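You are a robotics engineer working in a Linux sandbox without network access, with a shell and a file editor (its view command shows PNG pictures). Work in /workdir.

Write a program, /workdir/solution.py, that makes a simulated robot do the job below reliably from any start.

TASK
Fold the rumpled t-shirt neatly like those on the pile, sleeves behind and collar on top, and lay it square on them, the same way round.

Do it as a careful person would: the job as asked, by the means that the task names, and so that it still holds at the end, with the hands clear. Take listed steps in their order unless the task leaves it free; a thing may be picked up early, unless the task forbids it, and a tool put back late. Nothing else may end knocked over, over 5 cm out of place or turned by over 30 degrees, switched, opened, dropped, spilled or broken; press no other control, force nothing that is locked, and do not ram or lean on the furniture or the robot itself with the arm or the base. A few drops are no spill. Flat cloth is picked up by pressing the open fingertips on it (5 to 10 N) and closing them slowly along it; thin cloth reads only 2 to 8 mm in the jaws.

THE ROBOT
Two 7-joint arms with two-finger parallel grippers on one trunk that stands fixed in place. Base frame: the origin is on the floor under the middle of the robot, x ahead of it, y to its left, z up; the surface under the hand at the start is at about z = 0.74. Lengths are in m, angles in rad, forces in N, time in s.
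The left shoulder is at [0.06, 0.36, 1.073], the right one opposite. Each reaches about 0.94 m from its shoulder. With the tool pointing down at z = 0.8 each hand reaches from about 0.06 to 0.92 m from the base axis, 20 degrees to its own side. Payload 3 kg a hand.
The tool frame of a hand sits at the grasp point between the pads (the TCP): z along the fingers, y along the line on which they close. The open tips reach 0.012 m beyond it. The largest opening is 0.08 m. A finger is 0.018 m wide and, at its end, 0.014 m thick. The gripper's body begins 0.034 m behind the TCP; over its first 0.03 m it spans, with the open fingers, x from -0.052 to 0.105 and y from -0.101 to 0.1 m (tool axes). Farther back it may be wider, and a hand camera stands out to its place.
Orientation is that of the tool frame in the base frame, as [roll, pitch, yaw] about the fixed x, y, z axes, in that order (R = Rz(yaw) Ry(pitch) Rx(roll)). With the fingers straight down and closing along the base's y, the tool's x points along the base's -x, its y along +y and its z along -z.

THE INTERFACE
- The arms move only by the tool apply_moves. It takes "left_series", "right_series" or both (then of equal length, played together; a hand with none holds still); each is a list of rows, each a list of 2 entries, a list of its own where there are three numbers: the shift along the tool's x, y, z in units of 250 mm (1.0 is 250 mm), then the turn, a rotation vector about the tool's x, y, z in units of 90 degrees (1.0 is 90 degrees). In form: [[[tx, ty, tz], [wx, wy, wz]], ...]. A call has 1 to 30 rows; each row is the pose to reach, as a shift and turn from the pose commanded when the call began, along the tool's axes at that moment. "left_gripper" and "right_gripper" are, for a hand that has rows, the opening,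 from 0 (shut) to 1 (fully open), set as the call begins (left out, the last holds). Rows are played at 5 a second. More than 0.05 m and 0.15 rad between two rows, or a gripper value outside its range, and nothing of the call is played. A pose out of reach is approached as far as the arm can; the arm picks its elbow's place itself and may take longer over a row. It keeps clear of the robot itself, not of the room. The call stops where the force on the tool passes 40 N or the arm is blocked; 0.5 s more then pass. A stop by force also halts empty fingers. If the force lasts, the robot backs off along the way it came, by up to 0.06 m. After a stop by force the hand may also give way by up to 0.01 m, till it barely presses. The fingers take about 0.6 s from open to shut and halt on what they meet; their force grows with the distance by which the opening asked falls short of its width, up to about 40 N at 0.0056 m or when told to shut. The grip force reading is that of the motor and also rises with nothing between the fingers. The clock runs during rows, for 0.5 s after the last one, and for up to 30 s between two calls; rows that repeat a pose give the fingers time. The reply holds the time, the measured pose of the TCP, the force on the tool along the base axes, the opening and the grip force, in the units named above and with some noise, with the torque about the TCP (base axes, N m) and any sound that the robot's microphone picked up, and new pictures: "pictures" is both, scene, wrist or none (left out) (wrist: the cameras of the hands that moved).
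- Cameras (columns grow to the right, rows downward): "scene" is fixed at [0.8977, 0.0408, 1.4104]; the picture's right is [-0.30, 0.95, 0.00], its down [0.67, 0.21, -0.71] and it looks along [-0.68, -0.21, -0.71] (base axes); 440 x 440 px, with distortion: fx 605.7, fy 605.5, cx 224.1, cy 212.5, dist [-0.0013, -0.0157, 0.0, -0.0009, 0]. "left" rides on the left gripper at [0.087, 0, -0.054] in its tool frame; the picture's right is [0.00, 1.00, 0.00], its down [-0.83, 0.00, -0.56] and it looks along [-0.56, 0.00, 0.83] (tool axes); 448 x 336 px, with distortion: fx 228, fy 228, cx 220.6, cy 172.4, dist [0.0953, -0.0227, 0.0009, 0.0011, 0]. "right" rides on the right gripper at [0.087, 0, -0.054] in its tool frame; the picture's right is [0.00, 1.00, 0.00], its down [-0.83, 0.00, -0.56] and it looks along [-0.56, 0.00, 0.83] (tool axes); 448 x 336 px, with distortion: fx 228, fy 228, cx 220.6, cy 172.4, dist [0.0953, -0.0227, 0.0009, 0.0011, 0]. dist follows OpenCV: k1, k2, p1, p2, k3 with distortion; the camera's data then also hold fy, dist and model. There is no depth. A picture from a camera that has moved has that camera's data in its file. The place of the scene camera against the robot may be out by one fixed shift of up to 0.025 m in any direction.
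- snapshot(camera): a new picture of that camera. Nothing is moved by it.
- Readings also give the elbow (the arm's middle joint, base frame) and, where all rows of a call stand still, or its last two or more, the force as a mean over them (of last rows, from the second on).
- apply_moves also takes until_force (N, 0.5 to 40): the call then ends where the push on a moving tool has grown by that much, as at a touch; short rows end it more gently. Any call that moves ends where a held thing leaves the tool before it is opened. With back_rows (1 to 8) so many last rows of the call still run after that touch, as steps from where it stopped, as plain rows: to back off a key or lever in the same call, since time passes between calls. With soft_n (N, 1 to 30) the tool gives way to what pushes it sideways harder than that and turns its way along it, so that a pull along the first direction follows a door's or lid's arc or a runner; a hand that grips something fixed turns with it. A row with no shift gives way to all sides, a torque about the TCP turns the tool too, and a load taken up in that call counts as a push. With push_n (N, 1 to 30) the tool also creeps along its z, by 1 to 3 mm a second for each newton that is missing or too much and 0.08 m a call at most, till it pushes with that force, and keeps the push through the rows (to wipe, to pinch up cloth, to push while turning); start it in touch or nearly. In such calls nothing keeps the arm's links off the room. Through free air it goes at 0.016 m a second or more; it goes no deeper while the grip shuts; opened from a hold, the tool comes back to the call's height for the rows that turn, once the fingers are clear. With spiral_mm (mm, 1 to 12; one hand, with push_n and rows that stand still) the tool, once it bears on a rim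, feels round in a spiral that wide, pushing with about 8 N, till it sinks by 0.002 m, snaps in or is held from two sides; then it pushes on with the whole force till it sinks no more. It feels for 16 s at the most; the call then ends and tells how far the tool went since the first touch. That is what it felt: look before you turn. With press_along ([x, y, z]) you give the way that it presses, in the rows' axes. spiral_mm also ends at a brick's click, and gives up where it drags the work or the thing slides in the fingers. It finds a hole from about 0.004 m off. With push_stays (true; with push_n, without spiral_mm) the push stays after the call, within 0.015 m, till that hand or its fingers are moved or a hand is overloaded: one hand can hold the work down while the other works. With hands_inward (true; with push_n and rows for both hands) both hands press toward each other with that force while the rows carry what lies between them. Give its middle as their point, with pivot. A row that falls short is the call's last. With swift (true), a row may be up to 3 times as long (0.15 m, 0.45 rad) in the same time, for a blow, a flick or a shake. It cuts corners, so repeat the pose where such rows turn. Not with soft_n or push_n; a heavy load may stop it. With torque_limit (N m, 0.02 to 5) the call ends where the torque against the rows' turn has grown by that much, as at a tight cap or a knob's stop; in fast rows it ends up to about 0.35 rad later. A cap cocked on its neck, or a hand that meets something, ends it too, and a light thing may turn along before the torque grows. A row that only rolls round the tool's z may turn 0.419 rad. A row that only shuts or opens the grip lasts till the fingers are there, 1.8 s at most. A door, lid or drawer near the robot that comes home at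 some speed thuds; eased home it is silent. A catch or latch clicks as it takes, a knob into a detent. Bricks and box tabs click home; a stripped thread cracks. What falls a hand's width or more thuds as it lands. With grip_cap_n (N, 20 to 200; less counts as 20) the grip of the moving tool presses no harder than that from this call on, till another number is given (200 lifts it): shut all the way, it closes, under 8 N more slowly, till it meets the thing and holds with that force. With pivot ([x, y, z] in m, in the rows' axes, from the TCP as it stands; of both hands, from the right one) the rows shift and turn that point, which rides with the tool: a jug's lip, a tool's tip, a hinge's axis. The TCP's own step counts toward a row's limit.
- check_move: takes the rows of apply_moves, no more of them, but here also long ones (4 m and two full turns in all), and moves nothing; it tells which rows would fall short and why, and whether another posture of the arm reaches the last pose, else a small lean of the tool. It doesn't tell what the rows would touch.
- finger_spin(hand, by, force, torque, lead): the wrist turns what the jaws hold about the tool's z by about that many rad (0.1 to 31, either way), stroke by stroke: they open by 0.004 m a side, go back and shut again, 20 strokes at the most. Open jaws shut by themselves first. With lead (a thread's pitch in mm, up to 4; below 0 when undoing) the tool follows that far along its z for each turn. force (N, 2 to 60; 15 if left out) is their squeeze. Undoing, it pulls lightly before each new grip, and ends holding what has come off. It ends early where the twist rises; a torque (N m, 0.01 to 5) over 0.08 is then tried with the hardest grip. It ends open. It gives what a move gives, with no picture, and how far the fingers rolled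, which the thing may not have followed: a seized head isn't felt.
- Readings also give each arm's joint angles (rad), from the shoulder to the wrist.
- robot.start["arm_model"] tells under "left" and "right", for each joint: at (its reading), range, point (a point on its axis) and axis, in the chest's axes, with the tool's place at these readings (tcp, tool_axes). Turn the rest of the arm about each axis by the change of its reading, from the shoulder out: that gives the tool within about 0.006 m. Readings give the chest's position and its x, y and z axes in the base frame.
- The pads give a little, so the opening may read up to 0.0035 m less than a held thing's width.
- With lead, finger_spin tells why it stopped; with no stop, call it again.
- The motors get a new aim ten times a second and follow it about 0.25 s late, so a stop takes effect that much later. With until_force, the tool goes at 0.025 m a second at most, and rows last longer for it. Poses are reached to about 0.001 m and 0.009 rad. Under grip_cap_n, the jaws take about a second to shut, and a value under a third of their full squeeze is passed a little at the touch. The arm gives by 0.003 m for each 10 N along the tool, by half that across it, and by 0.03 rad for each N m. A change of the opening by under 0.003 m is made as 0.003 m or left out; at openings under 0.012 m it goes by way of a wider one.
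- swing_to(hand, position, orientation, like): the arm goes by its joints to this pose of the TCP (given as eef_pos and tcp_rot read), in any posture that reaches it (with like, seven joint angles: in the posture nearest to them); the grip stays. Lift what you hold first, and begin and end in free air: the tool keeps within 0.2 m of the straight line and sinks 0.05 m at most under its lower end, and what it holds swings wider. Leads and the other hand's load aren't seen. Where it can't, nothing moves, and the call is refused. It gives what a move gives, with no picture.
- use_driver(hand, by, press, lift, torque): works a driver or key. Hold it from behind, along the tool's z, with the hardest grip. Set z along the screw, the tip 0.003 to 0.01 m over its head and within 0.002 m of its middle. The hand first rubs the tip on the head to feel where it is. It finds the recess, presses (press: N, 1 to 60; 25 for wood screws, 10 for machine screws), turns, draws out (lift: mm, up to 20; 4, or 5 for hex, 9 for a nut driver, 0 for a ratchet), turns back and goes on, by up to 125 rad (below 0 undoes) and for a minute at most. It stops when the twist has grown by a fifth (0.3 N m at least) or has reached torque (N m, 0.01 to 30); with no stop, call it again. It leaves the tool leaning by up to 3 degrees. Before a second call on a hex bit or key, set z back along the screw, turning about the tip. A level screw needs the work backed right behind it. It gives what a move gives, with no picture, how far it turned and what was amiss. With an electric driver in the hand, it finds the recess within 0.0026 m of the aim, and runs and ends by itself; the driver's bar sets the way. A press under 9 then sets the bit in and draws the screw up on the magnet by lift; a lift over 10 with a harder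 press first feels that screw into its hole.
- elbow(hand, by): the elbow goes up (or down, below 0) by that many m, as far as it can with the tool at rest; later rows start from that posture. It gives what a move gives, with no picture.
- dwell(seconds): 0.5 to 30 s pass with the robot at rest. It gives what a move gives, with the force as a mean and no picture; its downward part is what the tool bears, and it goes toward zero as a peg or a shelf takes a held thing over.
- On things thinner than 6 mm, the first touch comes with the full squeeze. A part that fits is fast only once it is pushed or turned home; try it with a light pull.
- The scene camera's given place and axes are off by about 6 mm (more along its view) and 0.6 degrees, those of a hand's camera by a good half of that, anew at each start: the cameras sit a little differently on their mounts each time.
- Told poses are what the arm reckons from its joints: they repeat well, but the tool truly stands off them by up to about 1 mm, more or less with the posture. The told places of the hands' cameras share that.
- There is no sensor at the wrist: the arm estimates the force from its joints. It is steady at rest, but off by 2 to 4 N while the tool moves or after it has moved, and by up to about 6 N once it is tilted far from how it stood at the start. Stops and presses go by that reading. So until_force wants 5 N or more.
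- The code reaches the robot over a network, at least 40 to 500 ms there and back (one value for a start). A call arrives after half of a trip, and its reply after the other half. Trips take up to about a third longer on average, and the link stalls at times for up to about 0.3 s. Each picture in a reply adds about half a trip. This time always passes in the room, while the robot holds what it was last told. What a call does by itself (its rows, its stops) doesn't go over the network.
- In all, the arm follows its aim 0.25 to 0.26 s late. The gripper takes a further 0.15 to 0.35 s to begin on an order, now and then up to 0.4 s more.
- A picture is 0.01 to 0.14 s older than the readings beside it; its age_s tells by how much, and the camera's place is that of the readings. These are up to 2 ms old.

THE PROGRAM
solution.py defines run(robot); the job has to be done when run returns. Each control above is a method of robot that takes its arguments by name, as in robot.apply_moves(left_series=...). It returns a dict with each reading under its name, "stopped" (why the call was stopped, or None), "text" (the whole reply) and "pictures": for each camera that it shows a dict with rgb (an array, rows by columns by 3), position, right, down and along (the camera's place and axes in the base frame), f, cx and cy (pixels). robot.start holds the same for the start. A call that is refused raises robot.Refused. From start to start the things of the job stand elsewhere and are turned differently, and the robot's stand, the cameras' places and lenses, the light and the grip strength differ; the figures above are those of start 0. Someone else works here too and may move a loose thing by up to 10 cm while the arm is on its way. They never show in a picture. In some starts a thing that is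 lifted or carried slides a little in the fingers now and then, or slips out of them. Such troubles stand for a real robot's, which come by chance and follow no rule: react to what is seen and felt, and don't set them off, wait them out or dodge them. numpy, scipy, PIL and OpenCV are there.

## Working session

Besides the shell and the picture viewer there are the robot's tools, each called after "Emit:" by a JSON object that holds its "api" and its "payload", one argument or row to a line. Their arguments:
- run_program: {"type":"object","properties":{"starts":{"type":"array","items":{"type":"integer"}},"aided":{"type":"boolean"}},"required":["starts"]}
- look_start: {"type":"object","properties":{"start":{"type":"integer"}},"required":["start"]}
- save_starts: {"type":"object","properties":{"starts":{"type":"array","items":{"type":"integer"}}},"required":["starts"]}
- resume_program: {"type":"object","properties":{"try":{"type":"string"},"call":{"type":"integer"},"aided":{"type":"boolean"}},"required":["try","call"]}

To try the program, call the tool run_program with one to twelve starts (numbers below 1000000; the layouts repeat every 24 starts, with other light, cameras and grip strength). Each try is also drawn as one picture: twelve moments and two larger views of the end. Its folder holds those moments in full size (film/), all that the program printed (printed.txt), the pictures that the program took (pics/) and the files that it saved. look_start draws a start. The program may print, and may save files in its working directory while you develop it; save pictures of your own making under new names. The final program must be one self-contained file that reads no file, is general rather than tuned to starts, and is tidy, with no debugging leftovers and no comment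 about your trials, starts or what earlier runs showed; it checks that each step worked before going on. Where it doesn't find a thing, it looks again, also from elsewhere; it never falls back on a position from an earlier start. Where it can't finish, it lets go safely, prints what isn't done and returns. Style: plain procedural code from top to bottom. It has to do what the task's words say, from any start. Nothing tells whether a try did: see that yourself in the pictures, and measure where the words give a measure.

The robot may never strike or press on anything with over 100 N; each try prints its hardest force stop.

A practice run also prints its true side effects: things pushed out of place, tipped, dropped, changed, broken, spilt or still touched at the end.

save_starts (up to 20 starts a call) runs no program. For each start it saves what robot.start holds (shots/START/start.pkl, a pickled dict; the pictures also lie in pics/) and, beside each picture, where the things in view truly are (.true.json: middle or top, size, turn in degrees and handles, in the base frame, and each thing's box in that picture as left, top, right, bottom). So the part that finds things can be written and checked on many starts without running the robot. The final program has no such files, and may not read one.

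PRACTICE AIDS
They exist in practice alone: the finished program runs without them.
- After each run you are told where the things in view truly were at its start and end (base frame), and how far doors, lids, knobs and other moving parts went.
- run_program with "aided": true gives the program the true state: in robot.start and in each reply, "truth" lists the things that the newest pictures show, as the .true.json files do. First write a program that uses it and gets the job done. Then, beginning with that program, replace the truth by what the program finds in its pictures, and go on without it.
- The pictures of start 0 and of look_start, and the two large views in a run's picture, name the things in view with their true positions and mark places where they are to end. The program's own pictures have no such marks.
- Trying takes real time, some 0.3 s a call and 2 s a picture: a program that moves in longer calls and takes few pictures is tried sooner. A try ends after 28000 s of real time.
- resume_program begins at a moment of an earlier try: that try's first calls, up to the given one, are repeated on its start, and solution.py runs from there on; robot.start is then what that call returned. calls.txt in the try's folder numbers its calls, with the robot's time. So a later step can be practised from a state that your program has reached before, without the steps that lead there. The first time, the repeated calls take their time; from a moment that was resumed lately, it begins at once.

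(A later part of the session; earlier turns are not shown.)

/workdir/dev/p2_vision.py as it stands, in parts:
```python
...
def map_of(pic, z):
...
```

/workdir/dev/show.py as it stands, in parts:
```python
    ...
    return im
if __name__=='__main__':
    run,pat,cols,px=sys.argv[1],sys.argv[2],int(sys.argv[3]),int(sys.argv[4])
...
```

```bash
cd /workdir; ls runs | tr '\n' ' '; echo; python3 dev/show.py 008 'laid' 4 200; cp tmp/m.png tmp/m1.png; python3 dev/show.py 016 '.' 5 220; cat runs/016*/log.txt | cut -c1-260 | tail -40
```

```text
003_start1 004_start8 005_start8 006_start14 006_start19 006_start3 006_start8 007_start0 007_start14 007_start18 007_start2 007_start22 007_start4 007_start6 007_start8 008_start0 008_start1 008_start13 008_start14 008_start18 008_start2 008_start20 008_start23 008_start3 008_start6 008_start7 008_start8 009_start3 010_start3 011_start3 012_start3 013_start3 014_start3 015_start3 016_start3 
#42 _run_code t=290.4/443 | l [0.717, 0.073, 0.769] [-90, -5, 0] F[-1.0, -0.4, -0.6] w=0.0032 g=8.2 | r [0.716, -0.077, 0.771] [90, 5, 0] F[-0.4, 1.5, 0.2] w=0.0028 g=10.8
#43 _run_code t=292.0/452 | l [0.717, 0.073, 0.769] [-90, -5, 0] F[-1.1, -0.2, -0.7] w=0.0403 g=0.1 | r [0.716, -0.077, 0.771] [90, 5, 0] F[-0.3, 1.3, 0.1] w=0.0399 g=0.1
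TEST 2
#44  t=295.1/466 | l [0.498, 0.1, 0.762] [-90, -5, 0] F[-1.9, -1.1, -1.1] w=0.0403 g=0.0 | r [0.497, -0.099, 0.76] [90, 5, 0] F[-0.1, 0.7, -0.1] w=0.0399 g=0.0
#45 _run_code<_run_module_as_main t=296.9/475 | l [0.499, 0.1, 0.754] [-90, -5, 0] F[-4.4, -0.3, 8.3] w=0.0403 g=0.1 | r [0.497, -0.099, 0.756] [90, 5, 0] F[-1.0, 0.3, 6.4] w=0.0399 g=0.8
#46 _run_code<_run_module_as_main t=299.4/489 | l [0.499, 0.099, 0.755] [-90, -5, 0] F[-4.3, 0.7, 11.1] w=0.0046 g=12.7 | r [0.498, -0.098, 0.756] [90, 5, 0] F[-2.6, 0.0, 13.6] w=0.0042 g=43.0
#47 _run_code t=301.3/502 | l [0.498, 0.1, 0.77] [-90, -5, 0] F[-2.4, -1.2, 0.5] w=0.0046 g=13.0 | r [0.498, -0.1, 0.772] [90, 5, 0] F[-0.6, 0.9, 0.0] w=0.0038 g=43.2
#48 _run_code t=303.0/512 | l [0.498, 0.1, 0.77] [-90, -5, 0] F[-2.4, -1.1, 0.5] w=0.0403 g=0.0 | r [0.497, -0.1, 0.772] [90, 5, 0] F[-0.6, 0.6, 0.1] w=0.0399 g=0.1
TEST 0
#49  t=305.5/522 | l [0.618, 0.099, 0.762] [-90, -5, 0] F[-2.2, -1.2, 2.1] w=0.0403 g=0.0 | r [0.616, -0.101, 0.764] [90, 5, 0] F[1.7, 0.4, 1.0] w=0.0399 g=0.1
#50 _run_code<_run_module_as_main t=307.4/532 | l [0.618, 0.099, 0.755] [-90, -5, 0] F[-2.8, -1.5, 3.2] w=0.0403 g=0.0 | r [0.616, -0.102, 0.756] [90, 5, 0] F[1.6, 0.2, 3.6] w=0.0399 g=0.0
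#51 _run_code<_run_module_as_main t=310.3/549 | l [0.619, 0.098, 0.754] [-90, -5, 0] F[-3.8, 0.1, 9.0] w=0.014 g=0.1 | r [0.616, -0.101, 0.756] [90, 5, -1] F[1.4, -1.1, 5.4] w=0.014 g=0.0
#52 _run_code<_run_module_as_main t=312.2/561 | l [0.619, 0.099, 0.754] [-90, -5, 0] F[-4.1, -0.3, 7.2] w=0.0035 g=43.3 | r [0.616, -0.101, 0.756] [90, 5, -1] F[1.9, 0.7, 7.5] w=0.0046 g=8.6
#53 _run_code t=314.2/572 | l [0.618, 0.099, 0.771] [-90, -5, 0] F[-2.0, -1.6, -1.2] w=0.0035 g=43.2 | r [0.617, -0.102, 0.772] [90, 5, 0] F[0.0, 0.6, 0.5] w=0.0038 g=6.2
#54 _run_code t=316.7/582 | l [0.618, 0.099, 0.771] [-90, -5, 0] F[-1.9, -0.8, -0.8] w=0.0395 g=0.1 | r [0.616, -0.101, 0.772] [90, 5, 0] F[0.7, -0.1, 0.4] w=0.0399 g=0.1
TEST 1
#55  t=318.5/587 | l [0.559, 0.1, 0.763] [-90, -5, 0] F[-0.5, -1.3, 1.4] w=0.0395 g=0.1 | r [0.558, -0.101, 0.763] [90, 5, 0] F[0.4, 0.3, 1.3] w=0.0399 g=0.1
#56 _run_code<_run_module_as_main t=320.4/598 | l [0.559, 0.1, 0.756] [-90, -5, 0] F[-0.2, -0.7, 2.3] w=0.0395 g=0.0 | r [0.557, -0.101, 0.756] [90, 5, 0] F[0.0, 0.6, 3.0] w=0.0399 g=0.1
#57 _run_code<_run_module_as_main t=322.9/617 | l [0.558, 0.099, 0.755] [-90, -5, 1] F[-1.9, 0.5, 6.0] w=0.0038 g=12.0 | r [0.558, -0.1, 0.755] [90, 5, 0] F[1.0, 1.9, 8.8] w=0.0042 g=11.6
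#58 _run_code t=324.4/629 | l [0.558, 0.099, 0.772] [-90, -5, 0] F[-1.8, -0.5, 0.4] w=0.0035 g=12.0 | r [0.557, -0.101, 0.773] [90, 5, 0] F[-0.1, 1.0, 0.1] w=0.0038 g=11.2
#59 _run_code t=326.1/638 | l [0.558, 0.099, 0.772] [-90, -5, 0] F[-1.8, -0.5, 0.3] w=0.0395 g=0.0 | r [0.557, -0.101, 0.773] [90, 5, 0] F[-0.1, 0.9, 0.0] w=0.0399 g=0.1
TEST 2
#60  t=328.3/648 | l [0.699, 0.097, 0.765] [-90, -5, 0] F[-1.4, -1.7, 1.0] w=0.0395 g=0.2 | r [0.697, -0.102, 0.763] [90, 5, 0] F[-0.3, -0.6, 0.3] w=0.0399 g=0.0
#61 _run_code<_run_module_as_main t=330.2/657 | l [0.699, 0.097, 0.754] [-90, -5, 0] F[-2.0, -0.5, 3.5] w=0.0395 g=0.1 | r [0.698, -0.102, 0.755] [90, 5, 0] F[-1.1, -0.7, 6.0] w=0.0399 g=0.1
#62 _run_code<_run_module_as_main t=332.7/673 | l [0.699, 0.097, 0.754] [-90, -5, 0] F[-2.2, -1.9, 6.2] w=0.0042 g=14.6 | r [0.698, -0.101, 0.756] [90, 5, 0] F[-0.2, 0.3, 8.2] w=0.0042 g=12.7
#63 _run_code t=334.0/684 | l [0.699, 0.096, 0.771] [-90, -5, 0] F[-1.4, -0.8, -0.5] w=0.0042 g=14.4 | r [0.697, -0.102, 0.771] [90, 5, 0] F[0.4, -0.7, 0.9] w=0.0038 g=12.6
#64 _run_code t=335.6/698 | l [0.699, 0.096, 0.771] [-90, -5, 0] F[-1.4, -0.8, -0.4] w=0.0403 g=0.0 | r [0.697, -0.102, 0.771] [90, 5, 0] F[0.5, -0.8, 0.7] w=0.0399 g=0.1
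#65  t=337.6/702 | l [0.698, 0.097, 0.971] [-90, -5, 0] F[-0.9, -0.4, 1.0] w=0.0403 g=0.1 | r [0.697, -0.101, 0.971] [90, 5, 0] F[0.6, -0.7, -0.4] w=0.0399 g=0.1
#66  t=340.9/706 | l [0.7, 0.1, 0.999] [-170, 0, 0] F[-2.9, -0.9, -0.1] w=0.0403 g=0.0 | r [0.379, -0.102, 0.998] [0, 0, 0] F[0.5, 0.0, 1.6] w=0.0399 g=0.1
left 0.35 0.755 ['ok', 'ok', 'ok', 'ok', 'ok']
left 0.35 0.91 ['ok', 'ok', 'ok', 'ok', 'ok']
left 0.44 0.755 ['the arm is stretched; short by 0.051 m and', 'the arm is stretched; short by 0.009 m and', 'ok', 'ok', 'ok']
left 0.44 0.91 ['ok', 'ok', 'ok', 'ok', 'ok']
#67  t=354.3/724 | l [0.499, 0.25, 0.999] [-90, 0, 0] F[-1.9, -2.8, -0.6] w=0.0403 g=0.1 | r [0.501, -0.251, 0.998] [90, 0, 0] F[-0.3, 0.6, -0.4] w=0.0399 g=0.1
#68  t=357.6/727 | r [0.7, -0.1, 0.997] [170, 0, 0] F[-0.4, -0.6, 0.7] w=0.0399 g=0.0 | l [0.38, 0.099, 0.999] [0, 0, 0] F[-1.2, 0.5, -0.6] w=0.0403 g=0.0
right 0.35 0.755 ['ok', 'ok', 'ok', 'ok', 'the arm is stretched; short by 0.021 m and']
right 0.35 0.91 ['ok', 'ok', 'ok', 'ok', 'ok']
right 0.44 0.755 ['ok', 'ok', 'joint 2 at its end (1 is at the shoulder);', 'the arm is stretched; short by 0.049 m and', 'the arm is stretched; short by 0.095 m and']
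right 0.44 0.91 ['ok', 'ok', 'ok', 'ok', 'the arm is stretched; short by 0.052 m and']
#69  t=371.2/748 | l [0.5, 0.25, 0.999] [-90, 0, 0] F[-2.1, -1.4, 0.4] w=0.0403 g=0.1 | r [0.5, -0.25, 0.998] [90, 0, 0] F[0.7, 1.4, -0.3] w=0.0399 g=0.0Traceback (most recent call last):
  File "/workdir/dev/show.py", line 29, in <module>
    mont(ims,'/workdir/tmp/m.png',abs(cols),px)
    ~~~~^^^^^^^^^^^^^^^^^^^^^^^^^^^^^^^^^^^^^^^
  File "/workdir/dev/mont.py", line 9, in mont
    w=max(i.shape[1] for i in ims)
ValueError: max() iterable argument is empty
```

View /workdir/tmp/m1.png

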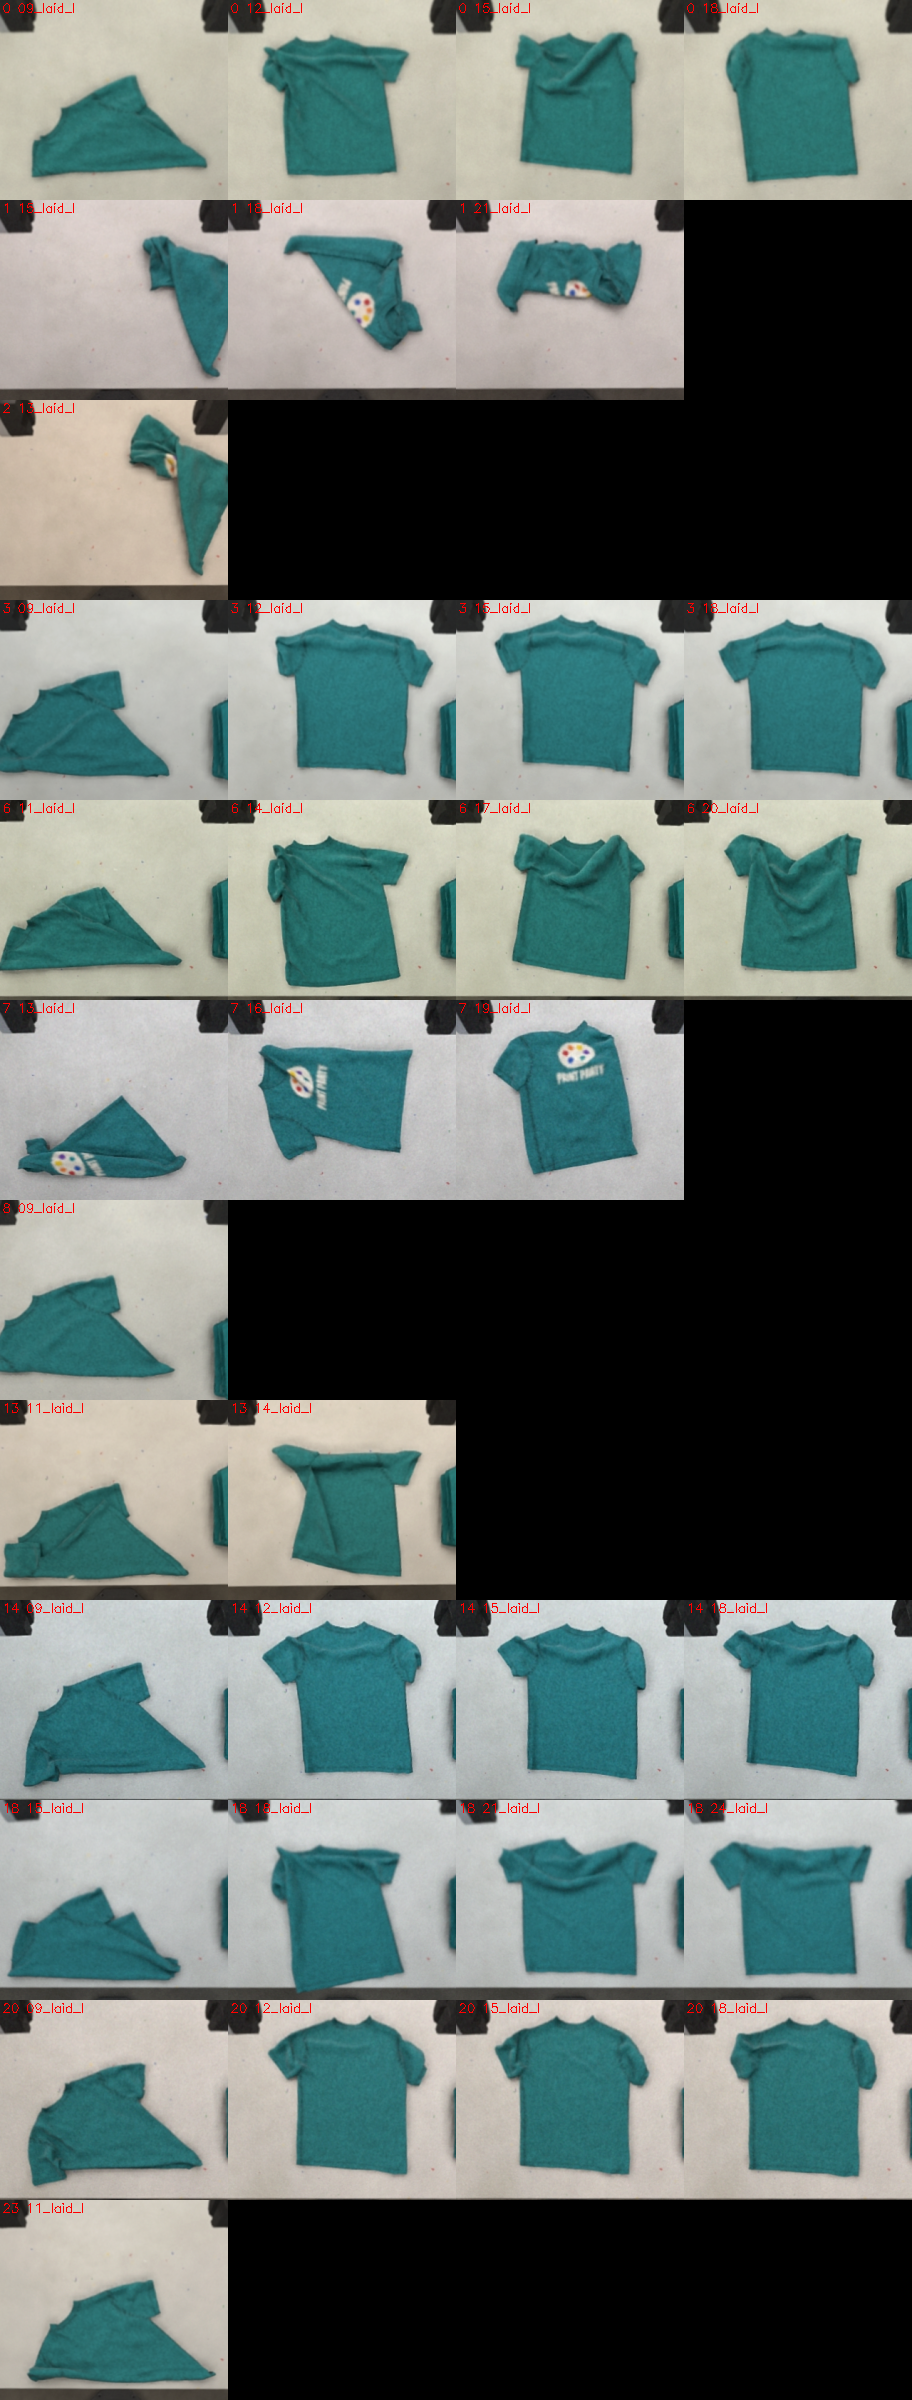

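View /workdir/tmp/m.png

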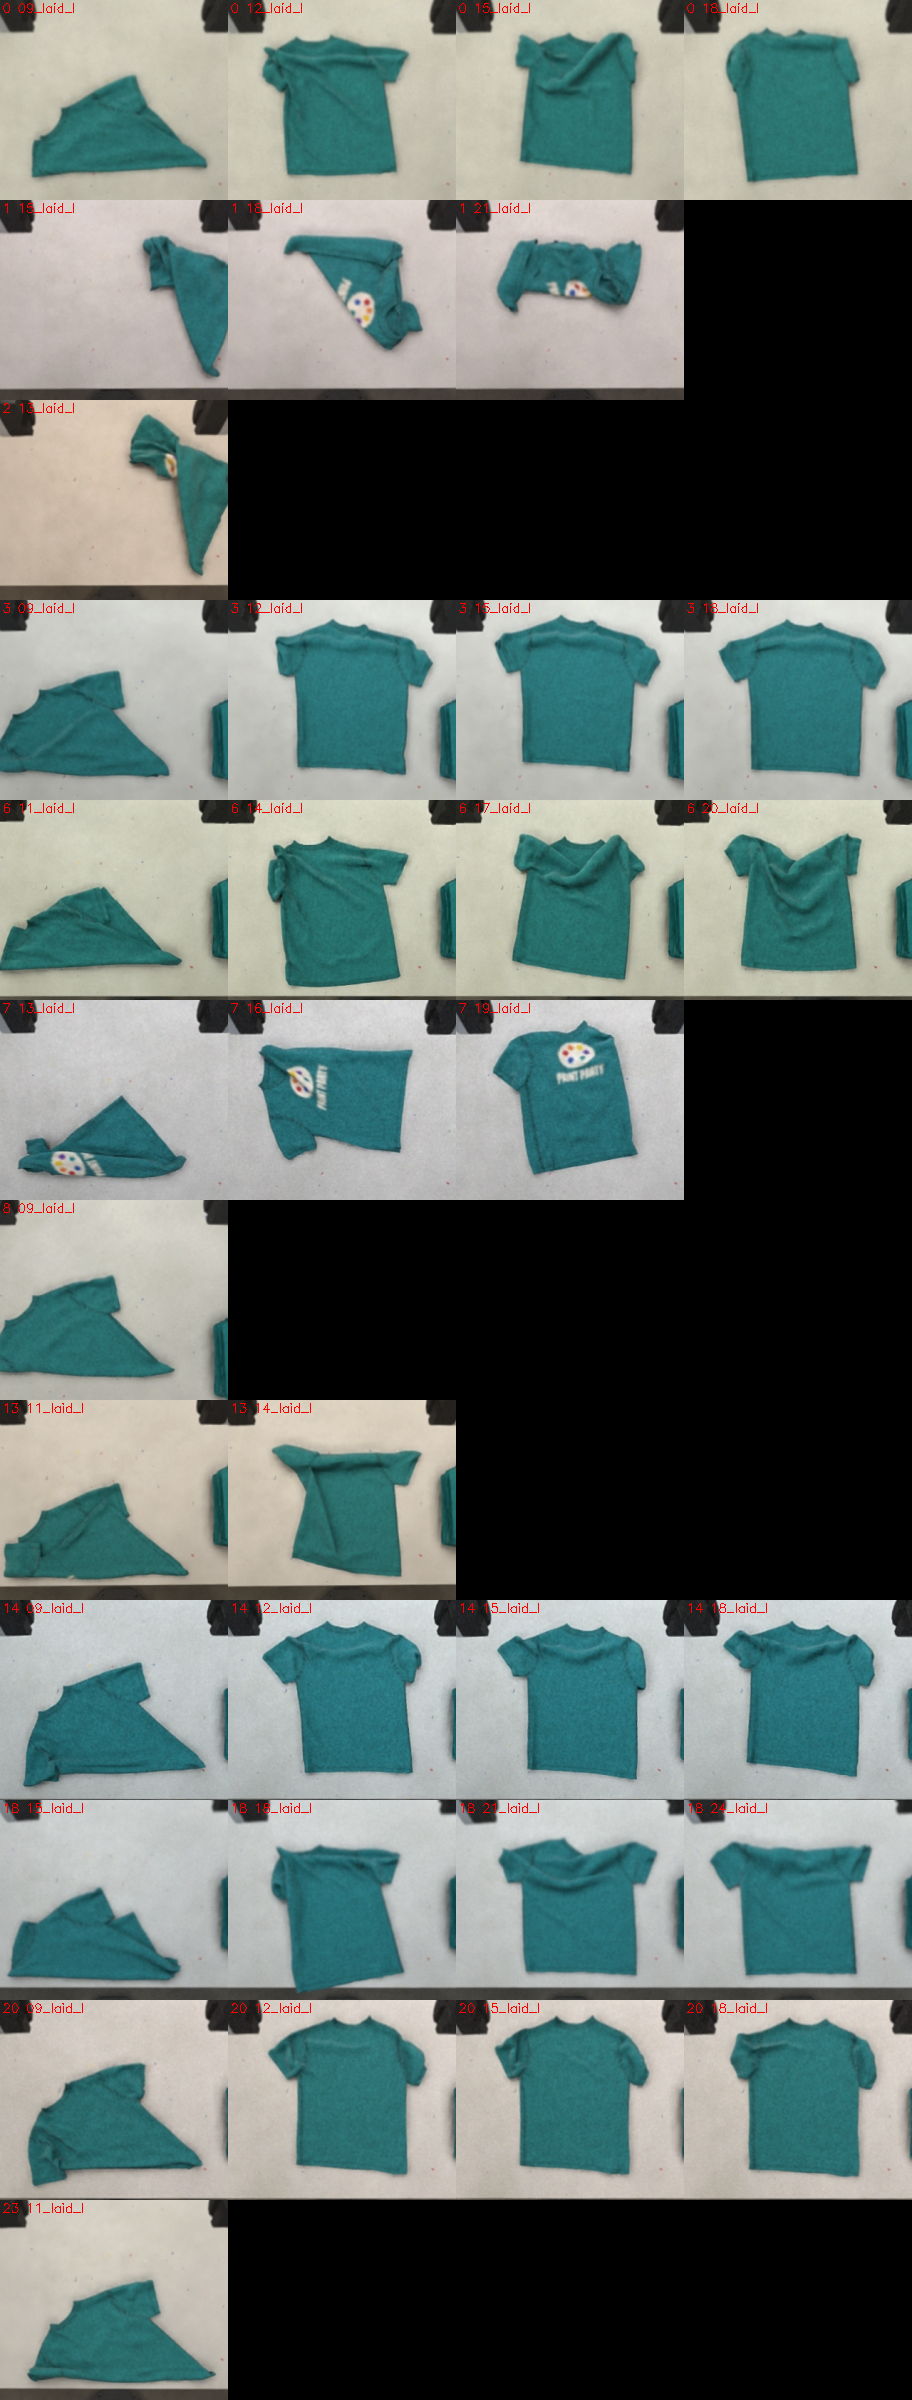

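View /workdir/start0/pics/000_scene.png

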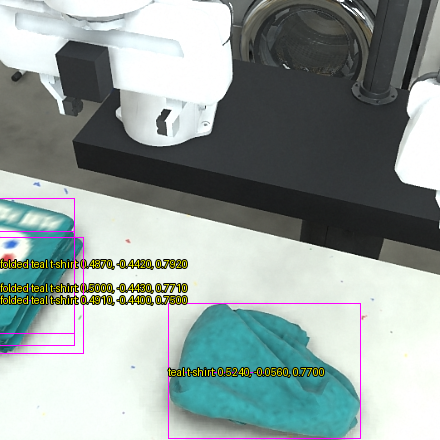

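```bash
cd /workdir; ls runs/015_start3 runs/014_start3 | tr '\n' ' '; python3 dev/show.py 015 'laid|side|hang|down|end' 4 260 3 0.5,0.56; cat runs/015*/log.txt | cut -c1-230 | head -60
```

```text
runs/014_start3: calls.txt film film.png log.txt pics printed.txt solution.py  runs/015_start3: 01_laid_l.pkl 02_side_l.pkl 03_side_l.pkl 04_hang_r.pkl 05_down_r.pkl 06_down_r.pkl 07_end_r.pkl 08_end_r.pkl 09_end_r.pkl calls.txt film film.png log.txt pics printed.txt solution.py variant {'shots': 1}
#1 look<look_free t=212.0/4 | l [0.509, 0.018, 1.219] [0, 0, 20] F[-1.7, -0.7, 1.5] w=0.0801 g=0.0 | r [0.361, -0.441, 1.141] [45, 0, 0] F[0.5, 1.0, 1.8] w=0.0399 g=0.0
#2 pic 01_laid_l
fit {'frame': array([ 0.828, -0.003, -0.546]), 'score': np.float64(0.72), 'outside': np.float64(0.012), 'cover': np.float64(0.953)}
poses {'left': array([ 7.58663595e-01, -9.38466086e-02,  7.52000000e-01, -1.80545551e+02,
       -2.47559404e-01, -2.59988214e+01]), 'right': array([ 0.4140717 , -0.09056542,  0.752     , -0.5455509 ,  0.        ,
        0.        ])}
#3 tuck t=218.9/13 | l [0.76, -0.094, 1.001] [-180, 0, -26] F[-1.5, -0.1, -0.2] w=0.0801 g=0.0 | r [0.414, -0.091, 1.002] [0, 0, 0] F[-0.2, 0.8, 0.3] w=0.0399 g=0.1
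#4 pinch<tuck t=221.6/18 | l [0.76, -0.094, 0.762] [-180, 0, -26] F[-2.2, -0.5, -1.4] w=0.0364 g=0.2 | r [0.414, -0.093, 0.762] [0, 0, 0] F[0.2, 0.6, 0.9] w=0.0357 g=0.1
#5 pinch<tuck t=223.4/29 | l [0.762, -0.094, 0.756] [-180, 0, -26] F[-1.0, -1.1, 7.3] w=0.0364 g=0.1 | r [0.414, -0.092, 0.755] [0, 0, 0] F[-0.7, -1.5, 5.2] w=0.0357 g=0.0
#6 pinch<tuck t=226.4/48 | l [0.762, -0.093, 0.756] [-180, 0, -26] F[-0.8, -0.1, 7.0] w=0.0032 g=27.6 | r [0.414, -0.091, 0.755] [0, 0, 0] F[1.1, -1.1, 7.0] w=0.0032 g=37.2
#7 through<tuck t=229.7/68 | l [0.767, 0.058, 0.906] [-180, 0, -26] F[-1.8, -1.4, -0.2] w=0.0032 g=28.1 | r [0.412, 0.058, 0.907] [0, 0, 0] F[0.9, 0.4, -1.0] w=0.0032 g=37.1
#8 through<tuck t=233.1/89 | l [0.764, -0.142, 0.762] [-180, -10, -40] F[-2.8, -0.7, 1.0] w=0.0028 g=27.1 | r [0.41, -0.14, 0.76] [0, 0, 0] F[0.1, 1.4, 1.9] w=0.0032 g=36.7
#9 let_go<tuck t=236.3/116 | l [0.765, -0.141, 0.861] [-181, -10, -40] F[-2.5, -1.8, -0.4] w=0.0318 g=0.1 | r [0.41, -0.14, 0.86] [0, 0, 0] F[-0.2, 0.5, -0.7] w=0.0322 g=0.0
#10 look<look_free t=243.3/124 | l [0.509, 0.022, 1.217] [0, 0, 20] F[-1.3, -1.2, -1.1] w=0.0798 g=0.0 | r [0.361, -0.439, 1.139] [45, 0, 0] F[0.7, 0.3, -0.3] w=0.0322 g=0.1
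#11 pic 02_side_l
edge [-0.156 -0.157 -0.155 -0.157 -0.156 -0.156 -0.161 -0.165]
poses {'right': array([ 7.87983529e-01,  2.53419618e-02,  7.52000000e-01,  1.79454449e+02,
       -1.90430311e-01, -1.99990934e+01]), 'left': array([ 0.42191357,  0.02882766,  0.752     , -0.5455509 ,  0.        ,
        0.        ])}
#12 tuck t=249.2/132 | l [0.422, 0.03, 0.999] [0, 0, 0] F[-2.5, -1.3, 0.8] w=0.0798 g=0.1 | r [0.788, 0.026, 0.997] [180, 0, -19] F[-0.2, -0.8, 1.0] w=0.0322 g=0.0
#13 pinch<tuck t=251.6/138 | r [0.788, 0.025, 0.758] [179, 0, -20] F[0.2, -0.2, 1.3] w=0.036 g=0.1 | l [0.421, 0.028, 0.759] [0, 0, 0] F[-1.5, 0.3, 1.5] w=0.0357 g=0.0
#14 pinch<tuck t=253.4/149 | r [0.788, 0.025, 0.757] [179, 0, -20] F[-0.5, -0.2, 7.4] w=0.036 g=0.0 | l [0.421, 0.028, 0.754] [0, 0, 0] F[-2.5, 0.7, 6.9] w=0.0357 g=0.2
#15 pinch<tuck t=255.8/165 | r [0.788, 0.025, 0.757] [179, 0, -20] F[-0.8, 0.1, 8.0] w=0.0032 g=31.6 | l [0.421, 0.028, 0.754] [-1, 0, 0] F[-2.8, 0.7, 6.8] w=0.0028 g=42.6
#16 through<tuck t=259.7/191 | l [0.417, -0.12, 0.907] [0, 0, 0] F[-2.1, 0.7, -0.4] w=0.0028 g=43.2 | r [0.791, -0.124, 0.908] [180, 0, -20] F[0.4, 0.1, -0.4] w=0.0032 g=31.6
#17 through<tuck t=263.3/215 | l [0.417, 0.017, 0.76] [0, 0, 0] F[-1.2, -1.5, 2.7] w=0.0028 g=42.9 | r [0.792, 0.013, 0.761] [180, 0, -20] F[-0.4, -0.2, -0.1] w=0.0032 g=31.1
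#18 let_go<tuck t=266.4/234 | l [0.417, 0.018, 0.859] [0, 0, 0] F[-3.5, -0.3, 0.6] w=0.0318 g=0.0 | r [0.792, 0.013, 0.861] [180, 0, -20] F[-1.4, 0.6, 1.0] w=0.0322 g=0.0
#19 look<look_free t=271.9/240 | l [0.51, 0.022, 1.217] [0, 0, 20] F[-2.0, 1.0, 1.1] w=0.0798 g=0.0 | r [0.361, -0.439, 1.138] [45, 0, 0] F[0.1, -0.1, 0.5] w=0.0322 g=0.0
#20 pic 03_side_l
strip [-0.10504643  0.00225176] [0.10271484 0.43743219]
#21 pinch t=276.6/249 | l [0.601, 0.015, 0.761] [-91, -8, 0] F[-2.2, -0.4, 0.6] w=0.0399 g=0.0 | r [0.599, -0.141, 0.76] [89, 8, 0] F[-0.1, -0.2, 0.0] w=0.0403 g=0.1
#22 pinch<_run_code t=278.4/260 | l [0.602, 0.014, 0.756] [-91, -8, 0] F[-3.5, -1.0, 6.9] w=0.0399 g=0.1 | r [0.599, -0.14, 0.756] [90, 8, 0] F[-1.6, -0.6, 8.4] w=0.0403 g=0.1
#23 pinch<_run_code t=284.7/314 | l [0.602, 0.014, 0.756] [-90, -8, 0] F[-2.9, -0.8, 7.0] w=0.0066 g=20.2 | r [0.6, -0.14, 0.756] [89, 8, 0] F[0.4, 0.0, 7.2] w=0.0032 g=43.1
#24 pinch<_run_code t=286.3/327 | l [0.602, 0.014, 0.757] [-90, -8, 0] F[-2.0, -1.4, 3.1] w=0.0063 g=20.2 | r [0.599, -0.14, 0.757] [90, 8, 0] F[0.1, 0.1, 0.6] w=0.0032 g=43.5
#25 through t=291.0/360 | l [0.723, 0.014, 1.075] [-90, -8, 0] F[-1.9, -1.2, -1.2] w=0.0063 g=19.1 | r [0.719, -0.14, 1.076] [90, 8, 0] F[-0.5, -0.2, -0.4] w=0.0032 g=42.8
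#26 through t=295.3/383 | l [0.594, -0.265, 1.061] [-90, -26, 0] F[-2.2, -0.5, -0.1] w=0.0063 g=19.2 | r [0.59, -0.418, 1.063] [90, 8, 0] F[1.6, 0.8, -0.2] w=0.0032 g=43.1
#27 pic 04_hang_r
#28 through t=298.6/404 | l [0.493, -0.264, 0.912] [-90, -26, 0] F[-2.3, 0.1, -0.6] w=0.0063 g=19.2 | r [0.489, -0.418, 0.913] [89, 8, 0] F[0.8, 0.5, -1.3] w=0.0032 g=43.3
#29 pic 05_down_r
#30 through t=301.5/431 | l [0.391, -0.264, 0.826] [-90, -26, 0] F[-0.2, -0.7, 1.4] w=0.0063 g=19.8 | r [0.387, -0.418, 0.826] [90, 8, 0] F[2.0, -0.5, 2.3] w=0.0032 g=42.9
#31 pic 06_down_r
#32 let_go t=305.4/483 | l [0.391, -0.265, 0.924] [-90, -26, 0] F[-2.2, -3.3, 0.4] w=0.0364 g=0.0 | r [0.387, -0.417, 0.926] [90, 8, 0] F[1.5, 1.0, -0.6] w=0.036 g=0.0
#33  t=309.8/487 | l [0.362, 0.439, 1.139] [-45, 0, 0] F[-1.9, -1.8, 0.1] w=0.0364 g=0.1
#34 check t=313.8/492 | r [0.51, -0.341, 1.008] [0, 0, 30] F[-0.4, 0.0, 0.2] w=0.0798 g=0.0
#35 pic 07_end_r
#36  t=316.9/502 | r [0.551, -0.341, 0.838] [0, 0, 0] F[0.7, -0.6, 0.1] w=0.0798 g=0.0
#37 _run_code<_run_module_as_main t=319.1/534 | r [0.55, -0.341, 0.829] [0, 0, 0] F[0.9, 0.5, 2.0] w=0.0798 g=0.0
#38 _run_code<_run_module_as_main t=321.4/551 | r [0.58, -0.342, 0.825] [0, 0, 0] F[-0.1, 1.6, 1.2] w=0.0798 g=0.0
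#39 check t=323.8/558 | r [0.51, -0.342, 1.01] [0, 0, 30] F[2.4, -0.7, -0.7] w=0.0798 g=0.0
#40 pic 08_end_r
#41  t=328.4/564 | r [0.502, -0.402, 0.841] [90, 0, 0] F[-0.3, -0.4, 0.3] w=0.0798 g=0.0
#42 _run_code<_run_module_as_main t=330.6/577 | r [0.502, -0.402, 0.832] [90, 0, 0] F[1.1, 0.0, 2.1] w=0.0794 g=0.0
#43 _run_code<_run_module_as_main t=332.8/594 | r [0.502, -0.426, 0.83] [90, 0, 0] F[0.8, 2.1, 2.0] w=0.0798 g=0.1
#44 check t=336.8/604 | r [0.511, -0.342, 1.01] [0, 0, 30] F[-0.4, -0.3, 1.1] w=0.0798 g=0.0
#45 pic 09_end_r
```

View /workdir/tmp/m.png

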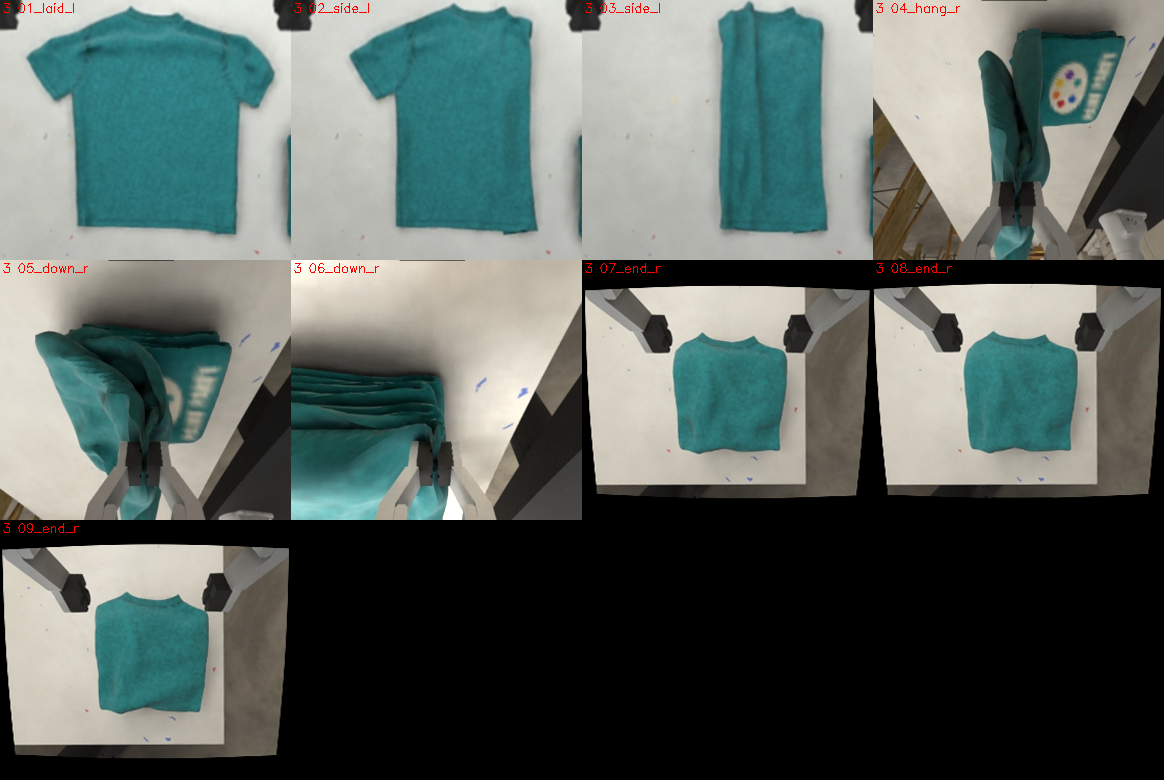

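```bash
cd /workdir; python3 - <<'E'
import sys,glob,re,pickle
sys.argv=['x']
exec(open('dev/show.py').read().split("if __name__")[0])
ims=[]
for d in sorted(glob.glob('runs/008_*'),key=lambda d:int(d.split('start')[-1])):
    fs=[f for f in sorted(glob.glob(d+'/*.pkl')) if re.search('heap|line',f)]
    row=[]
    for f in fs[:6]:
        p=pickle.load(open(f,'rb')); top=map_of(p['pic'],0.744)
        im=top[190:460,190:640]; im=cv2.resize(im,(200,120),interpolation=cv2.INTER_AREA)[:,:,::-1].copy()
        cv2.putText(im,d.split('start')[-1]+' '+f.split('/')[-1][:-4],(2,12),0,0.4,(0,0,255),1); row.append(im)
    while len(row)<6: row.append(np.zeros_like(row[0]))
    ims.append(np.hstack(row))
cv2.imwrite('tmp/m.png',np.vstack(ims))
E
grep -h "length\|variant" runs/008_start{0,1,2,3,6,7,8,13,14,18,20,23}/log.txt | cut -c1-100 | tr '\n' ';' | sed 's/variant/\nvariant/g' | sed 's/length \(0\....\)[0-9]*/\1/g'
```

```text
variant {'u': 0.14, 'close': 0, 'open': 0.035, 'inset': 0.01, 'spin': 1, 'shots': 1};pile {'middle': array([ 0.48416609, -0.44413936]), 'angle': np.float64(1.1691241264343262), 'width':;0.348;0.459;
variant {'u': 0.18, 'close': 0, 'open': 0.035, 'inset': 0.01, 'spin': 1, 'shots': 1};pile {'middle': array([ 0.58399999, -0.44      ]), 'angle': np.float64(0.0), 'width': 0.179999977350;0.331;0.373;0.406;0.379;0.373;
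variant {'u': 0.14, 'close': 90, 'open': 0.035, 'inset': 0.014, 'spin': 1, 'shots': 1};pile {'middle': array([ 0.57928771, -0.44409618]), 'angle': np.float64(1.1691588163375854), 'width':;0.302;0.328;0.409;0.447;
variant {'u': 0.18, 'close': 90, 'open': 0.035, 'inset': 0.014, 'spin': 1, 'shots': 1};pile {'middle': array([ 0.48133406, -0.34303474]), 'angle': np.float64(1.1934738159179688), 'width':;0.357;0.458;
variant {'u': 0.14, 'close': 0, 'open': 0.025, 'inset': 0.006, 'spin': 1, 'shots': 1};pile {'middle': array([ 0.53599995, -0.19199999]), 'angle': np.float64(0.0), 'width': 0.179999977350;0.341;0.402;0.454;
variant {'u': 0.14, 'close': 0, 'open': 0.025, 'inset': 0.006, 'spin': 1, 'shots': 1};pile {'middle': array([ 0.48499995, -0.43999994]), 'angle': np.float64(0.0), 'width': 0.179999947547;0.323;0.349;0.390;0.444;
variant {'u': 0.16, 'close': 0, 'open': 0.035, 'inset': 0.02, 'spin': 1, 'shots': 1};pile {'middle': array([ 0.43127289, -0.29209846]), 'angle': np.float64(1.1935096979141235), 'width':;0.364;0.472;
variant {'u': 0.16, 'close': 0, 'open': 0.035, 'inset': 0.02, 'spin': 1, 'shots': 1};pile {'middle': array([ 0.57800001, -0.34      ]), 'angle': np.float64(0.0), 'width': 0.180000007152;0.316;0.356;0.434;
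variant {'u': 0.14, 'close': 0, 'open': 0.035, 'inset': 0.01, 'spin': 1, 'shots': 1};pile {'middle': array([ 0.53548211, -0.3946228 ]), 'angle': np.float64(1.169159173965454), 'width': ;0.363;0.480;
variant {'u': 0.18, 'close': 0, 'open': 0.035, 'inset': 0.01, 'spin': 1, 'shots': 1};pile {'middle': array([ 0.63499999, -0.39200002]), 'angle': np.float64(0.0), 'width': 0.179999977350;0.348;0.377;0.399;0.365;0.421;
variant {'u': 0.14, 'close': 90, 'open': 0.035, 'inset': 0.014, 'spin': 1, 'shots': 1};pile {'middle': array([ 0.53299999, -0.39199999]), 'angle': np.float64(0.0), 'width': 0.175999999046;0.353;0.463;
variant {'u': 0.18, 'close': 90, 'open': 0.035, 'inset': 0.014, 'spin': 1, 'shots': 1};pile {'middle': array([ 0.58399993, -0.44399995]), 'angle': np.float64(0.0), 'width': 0.179999947547;0.342;0.375;0.446;
```

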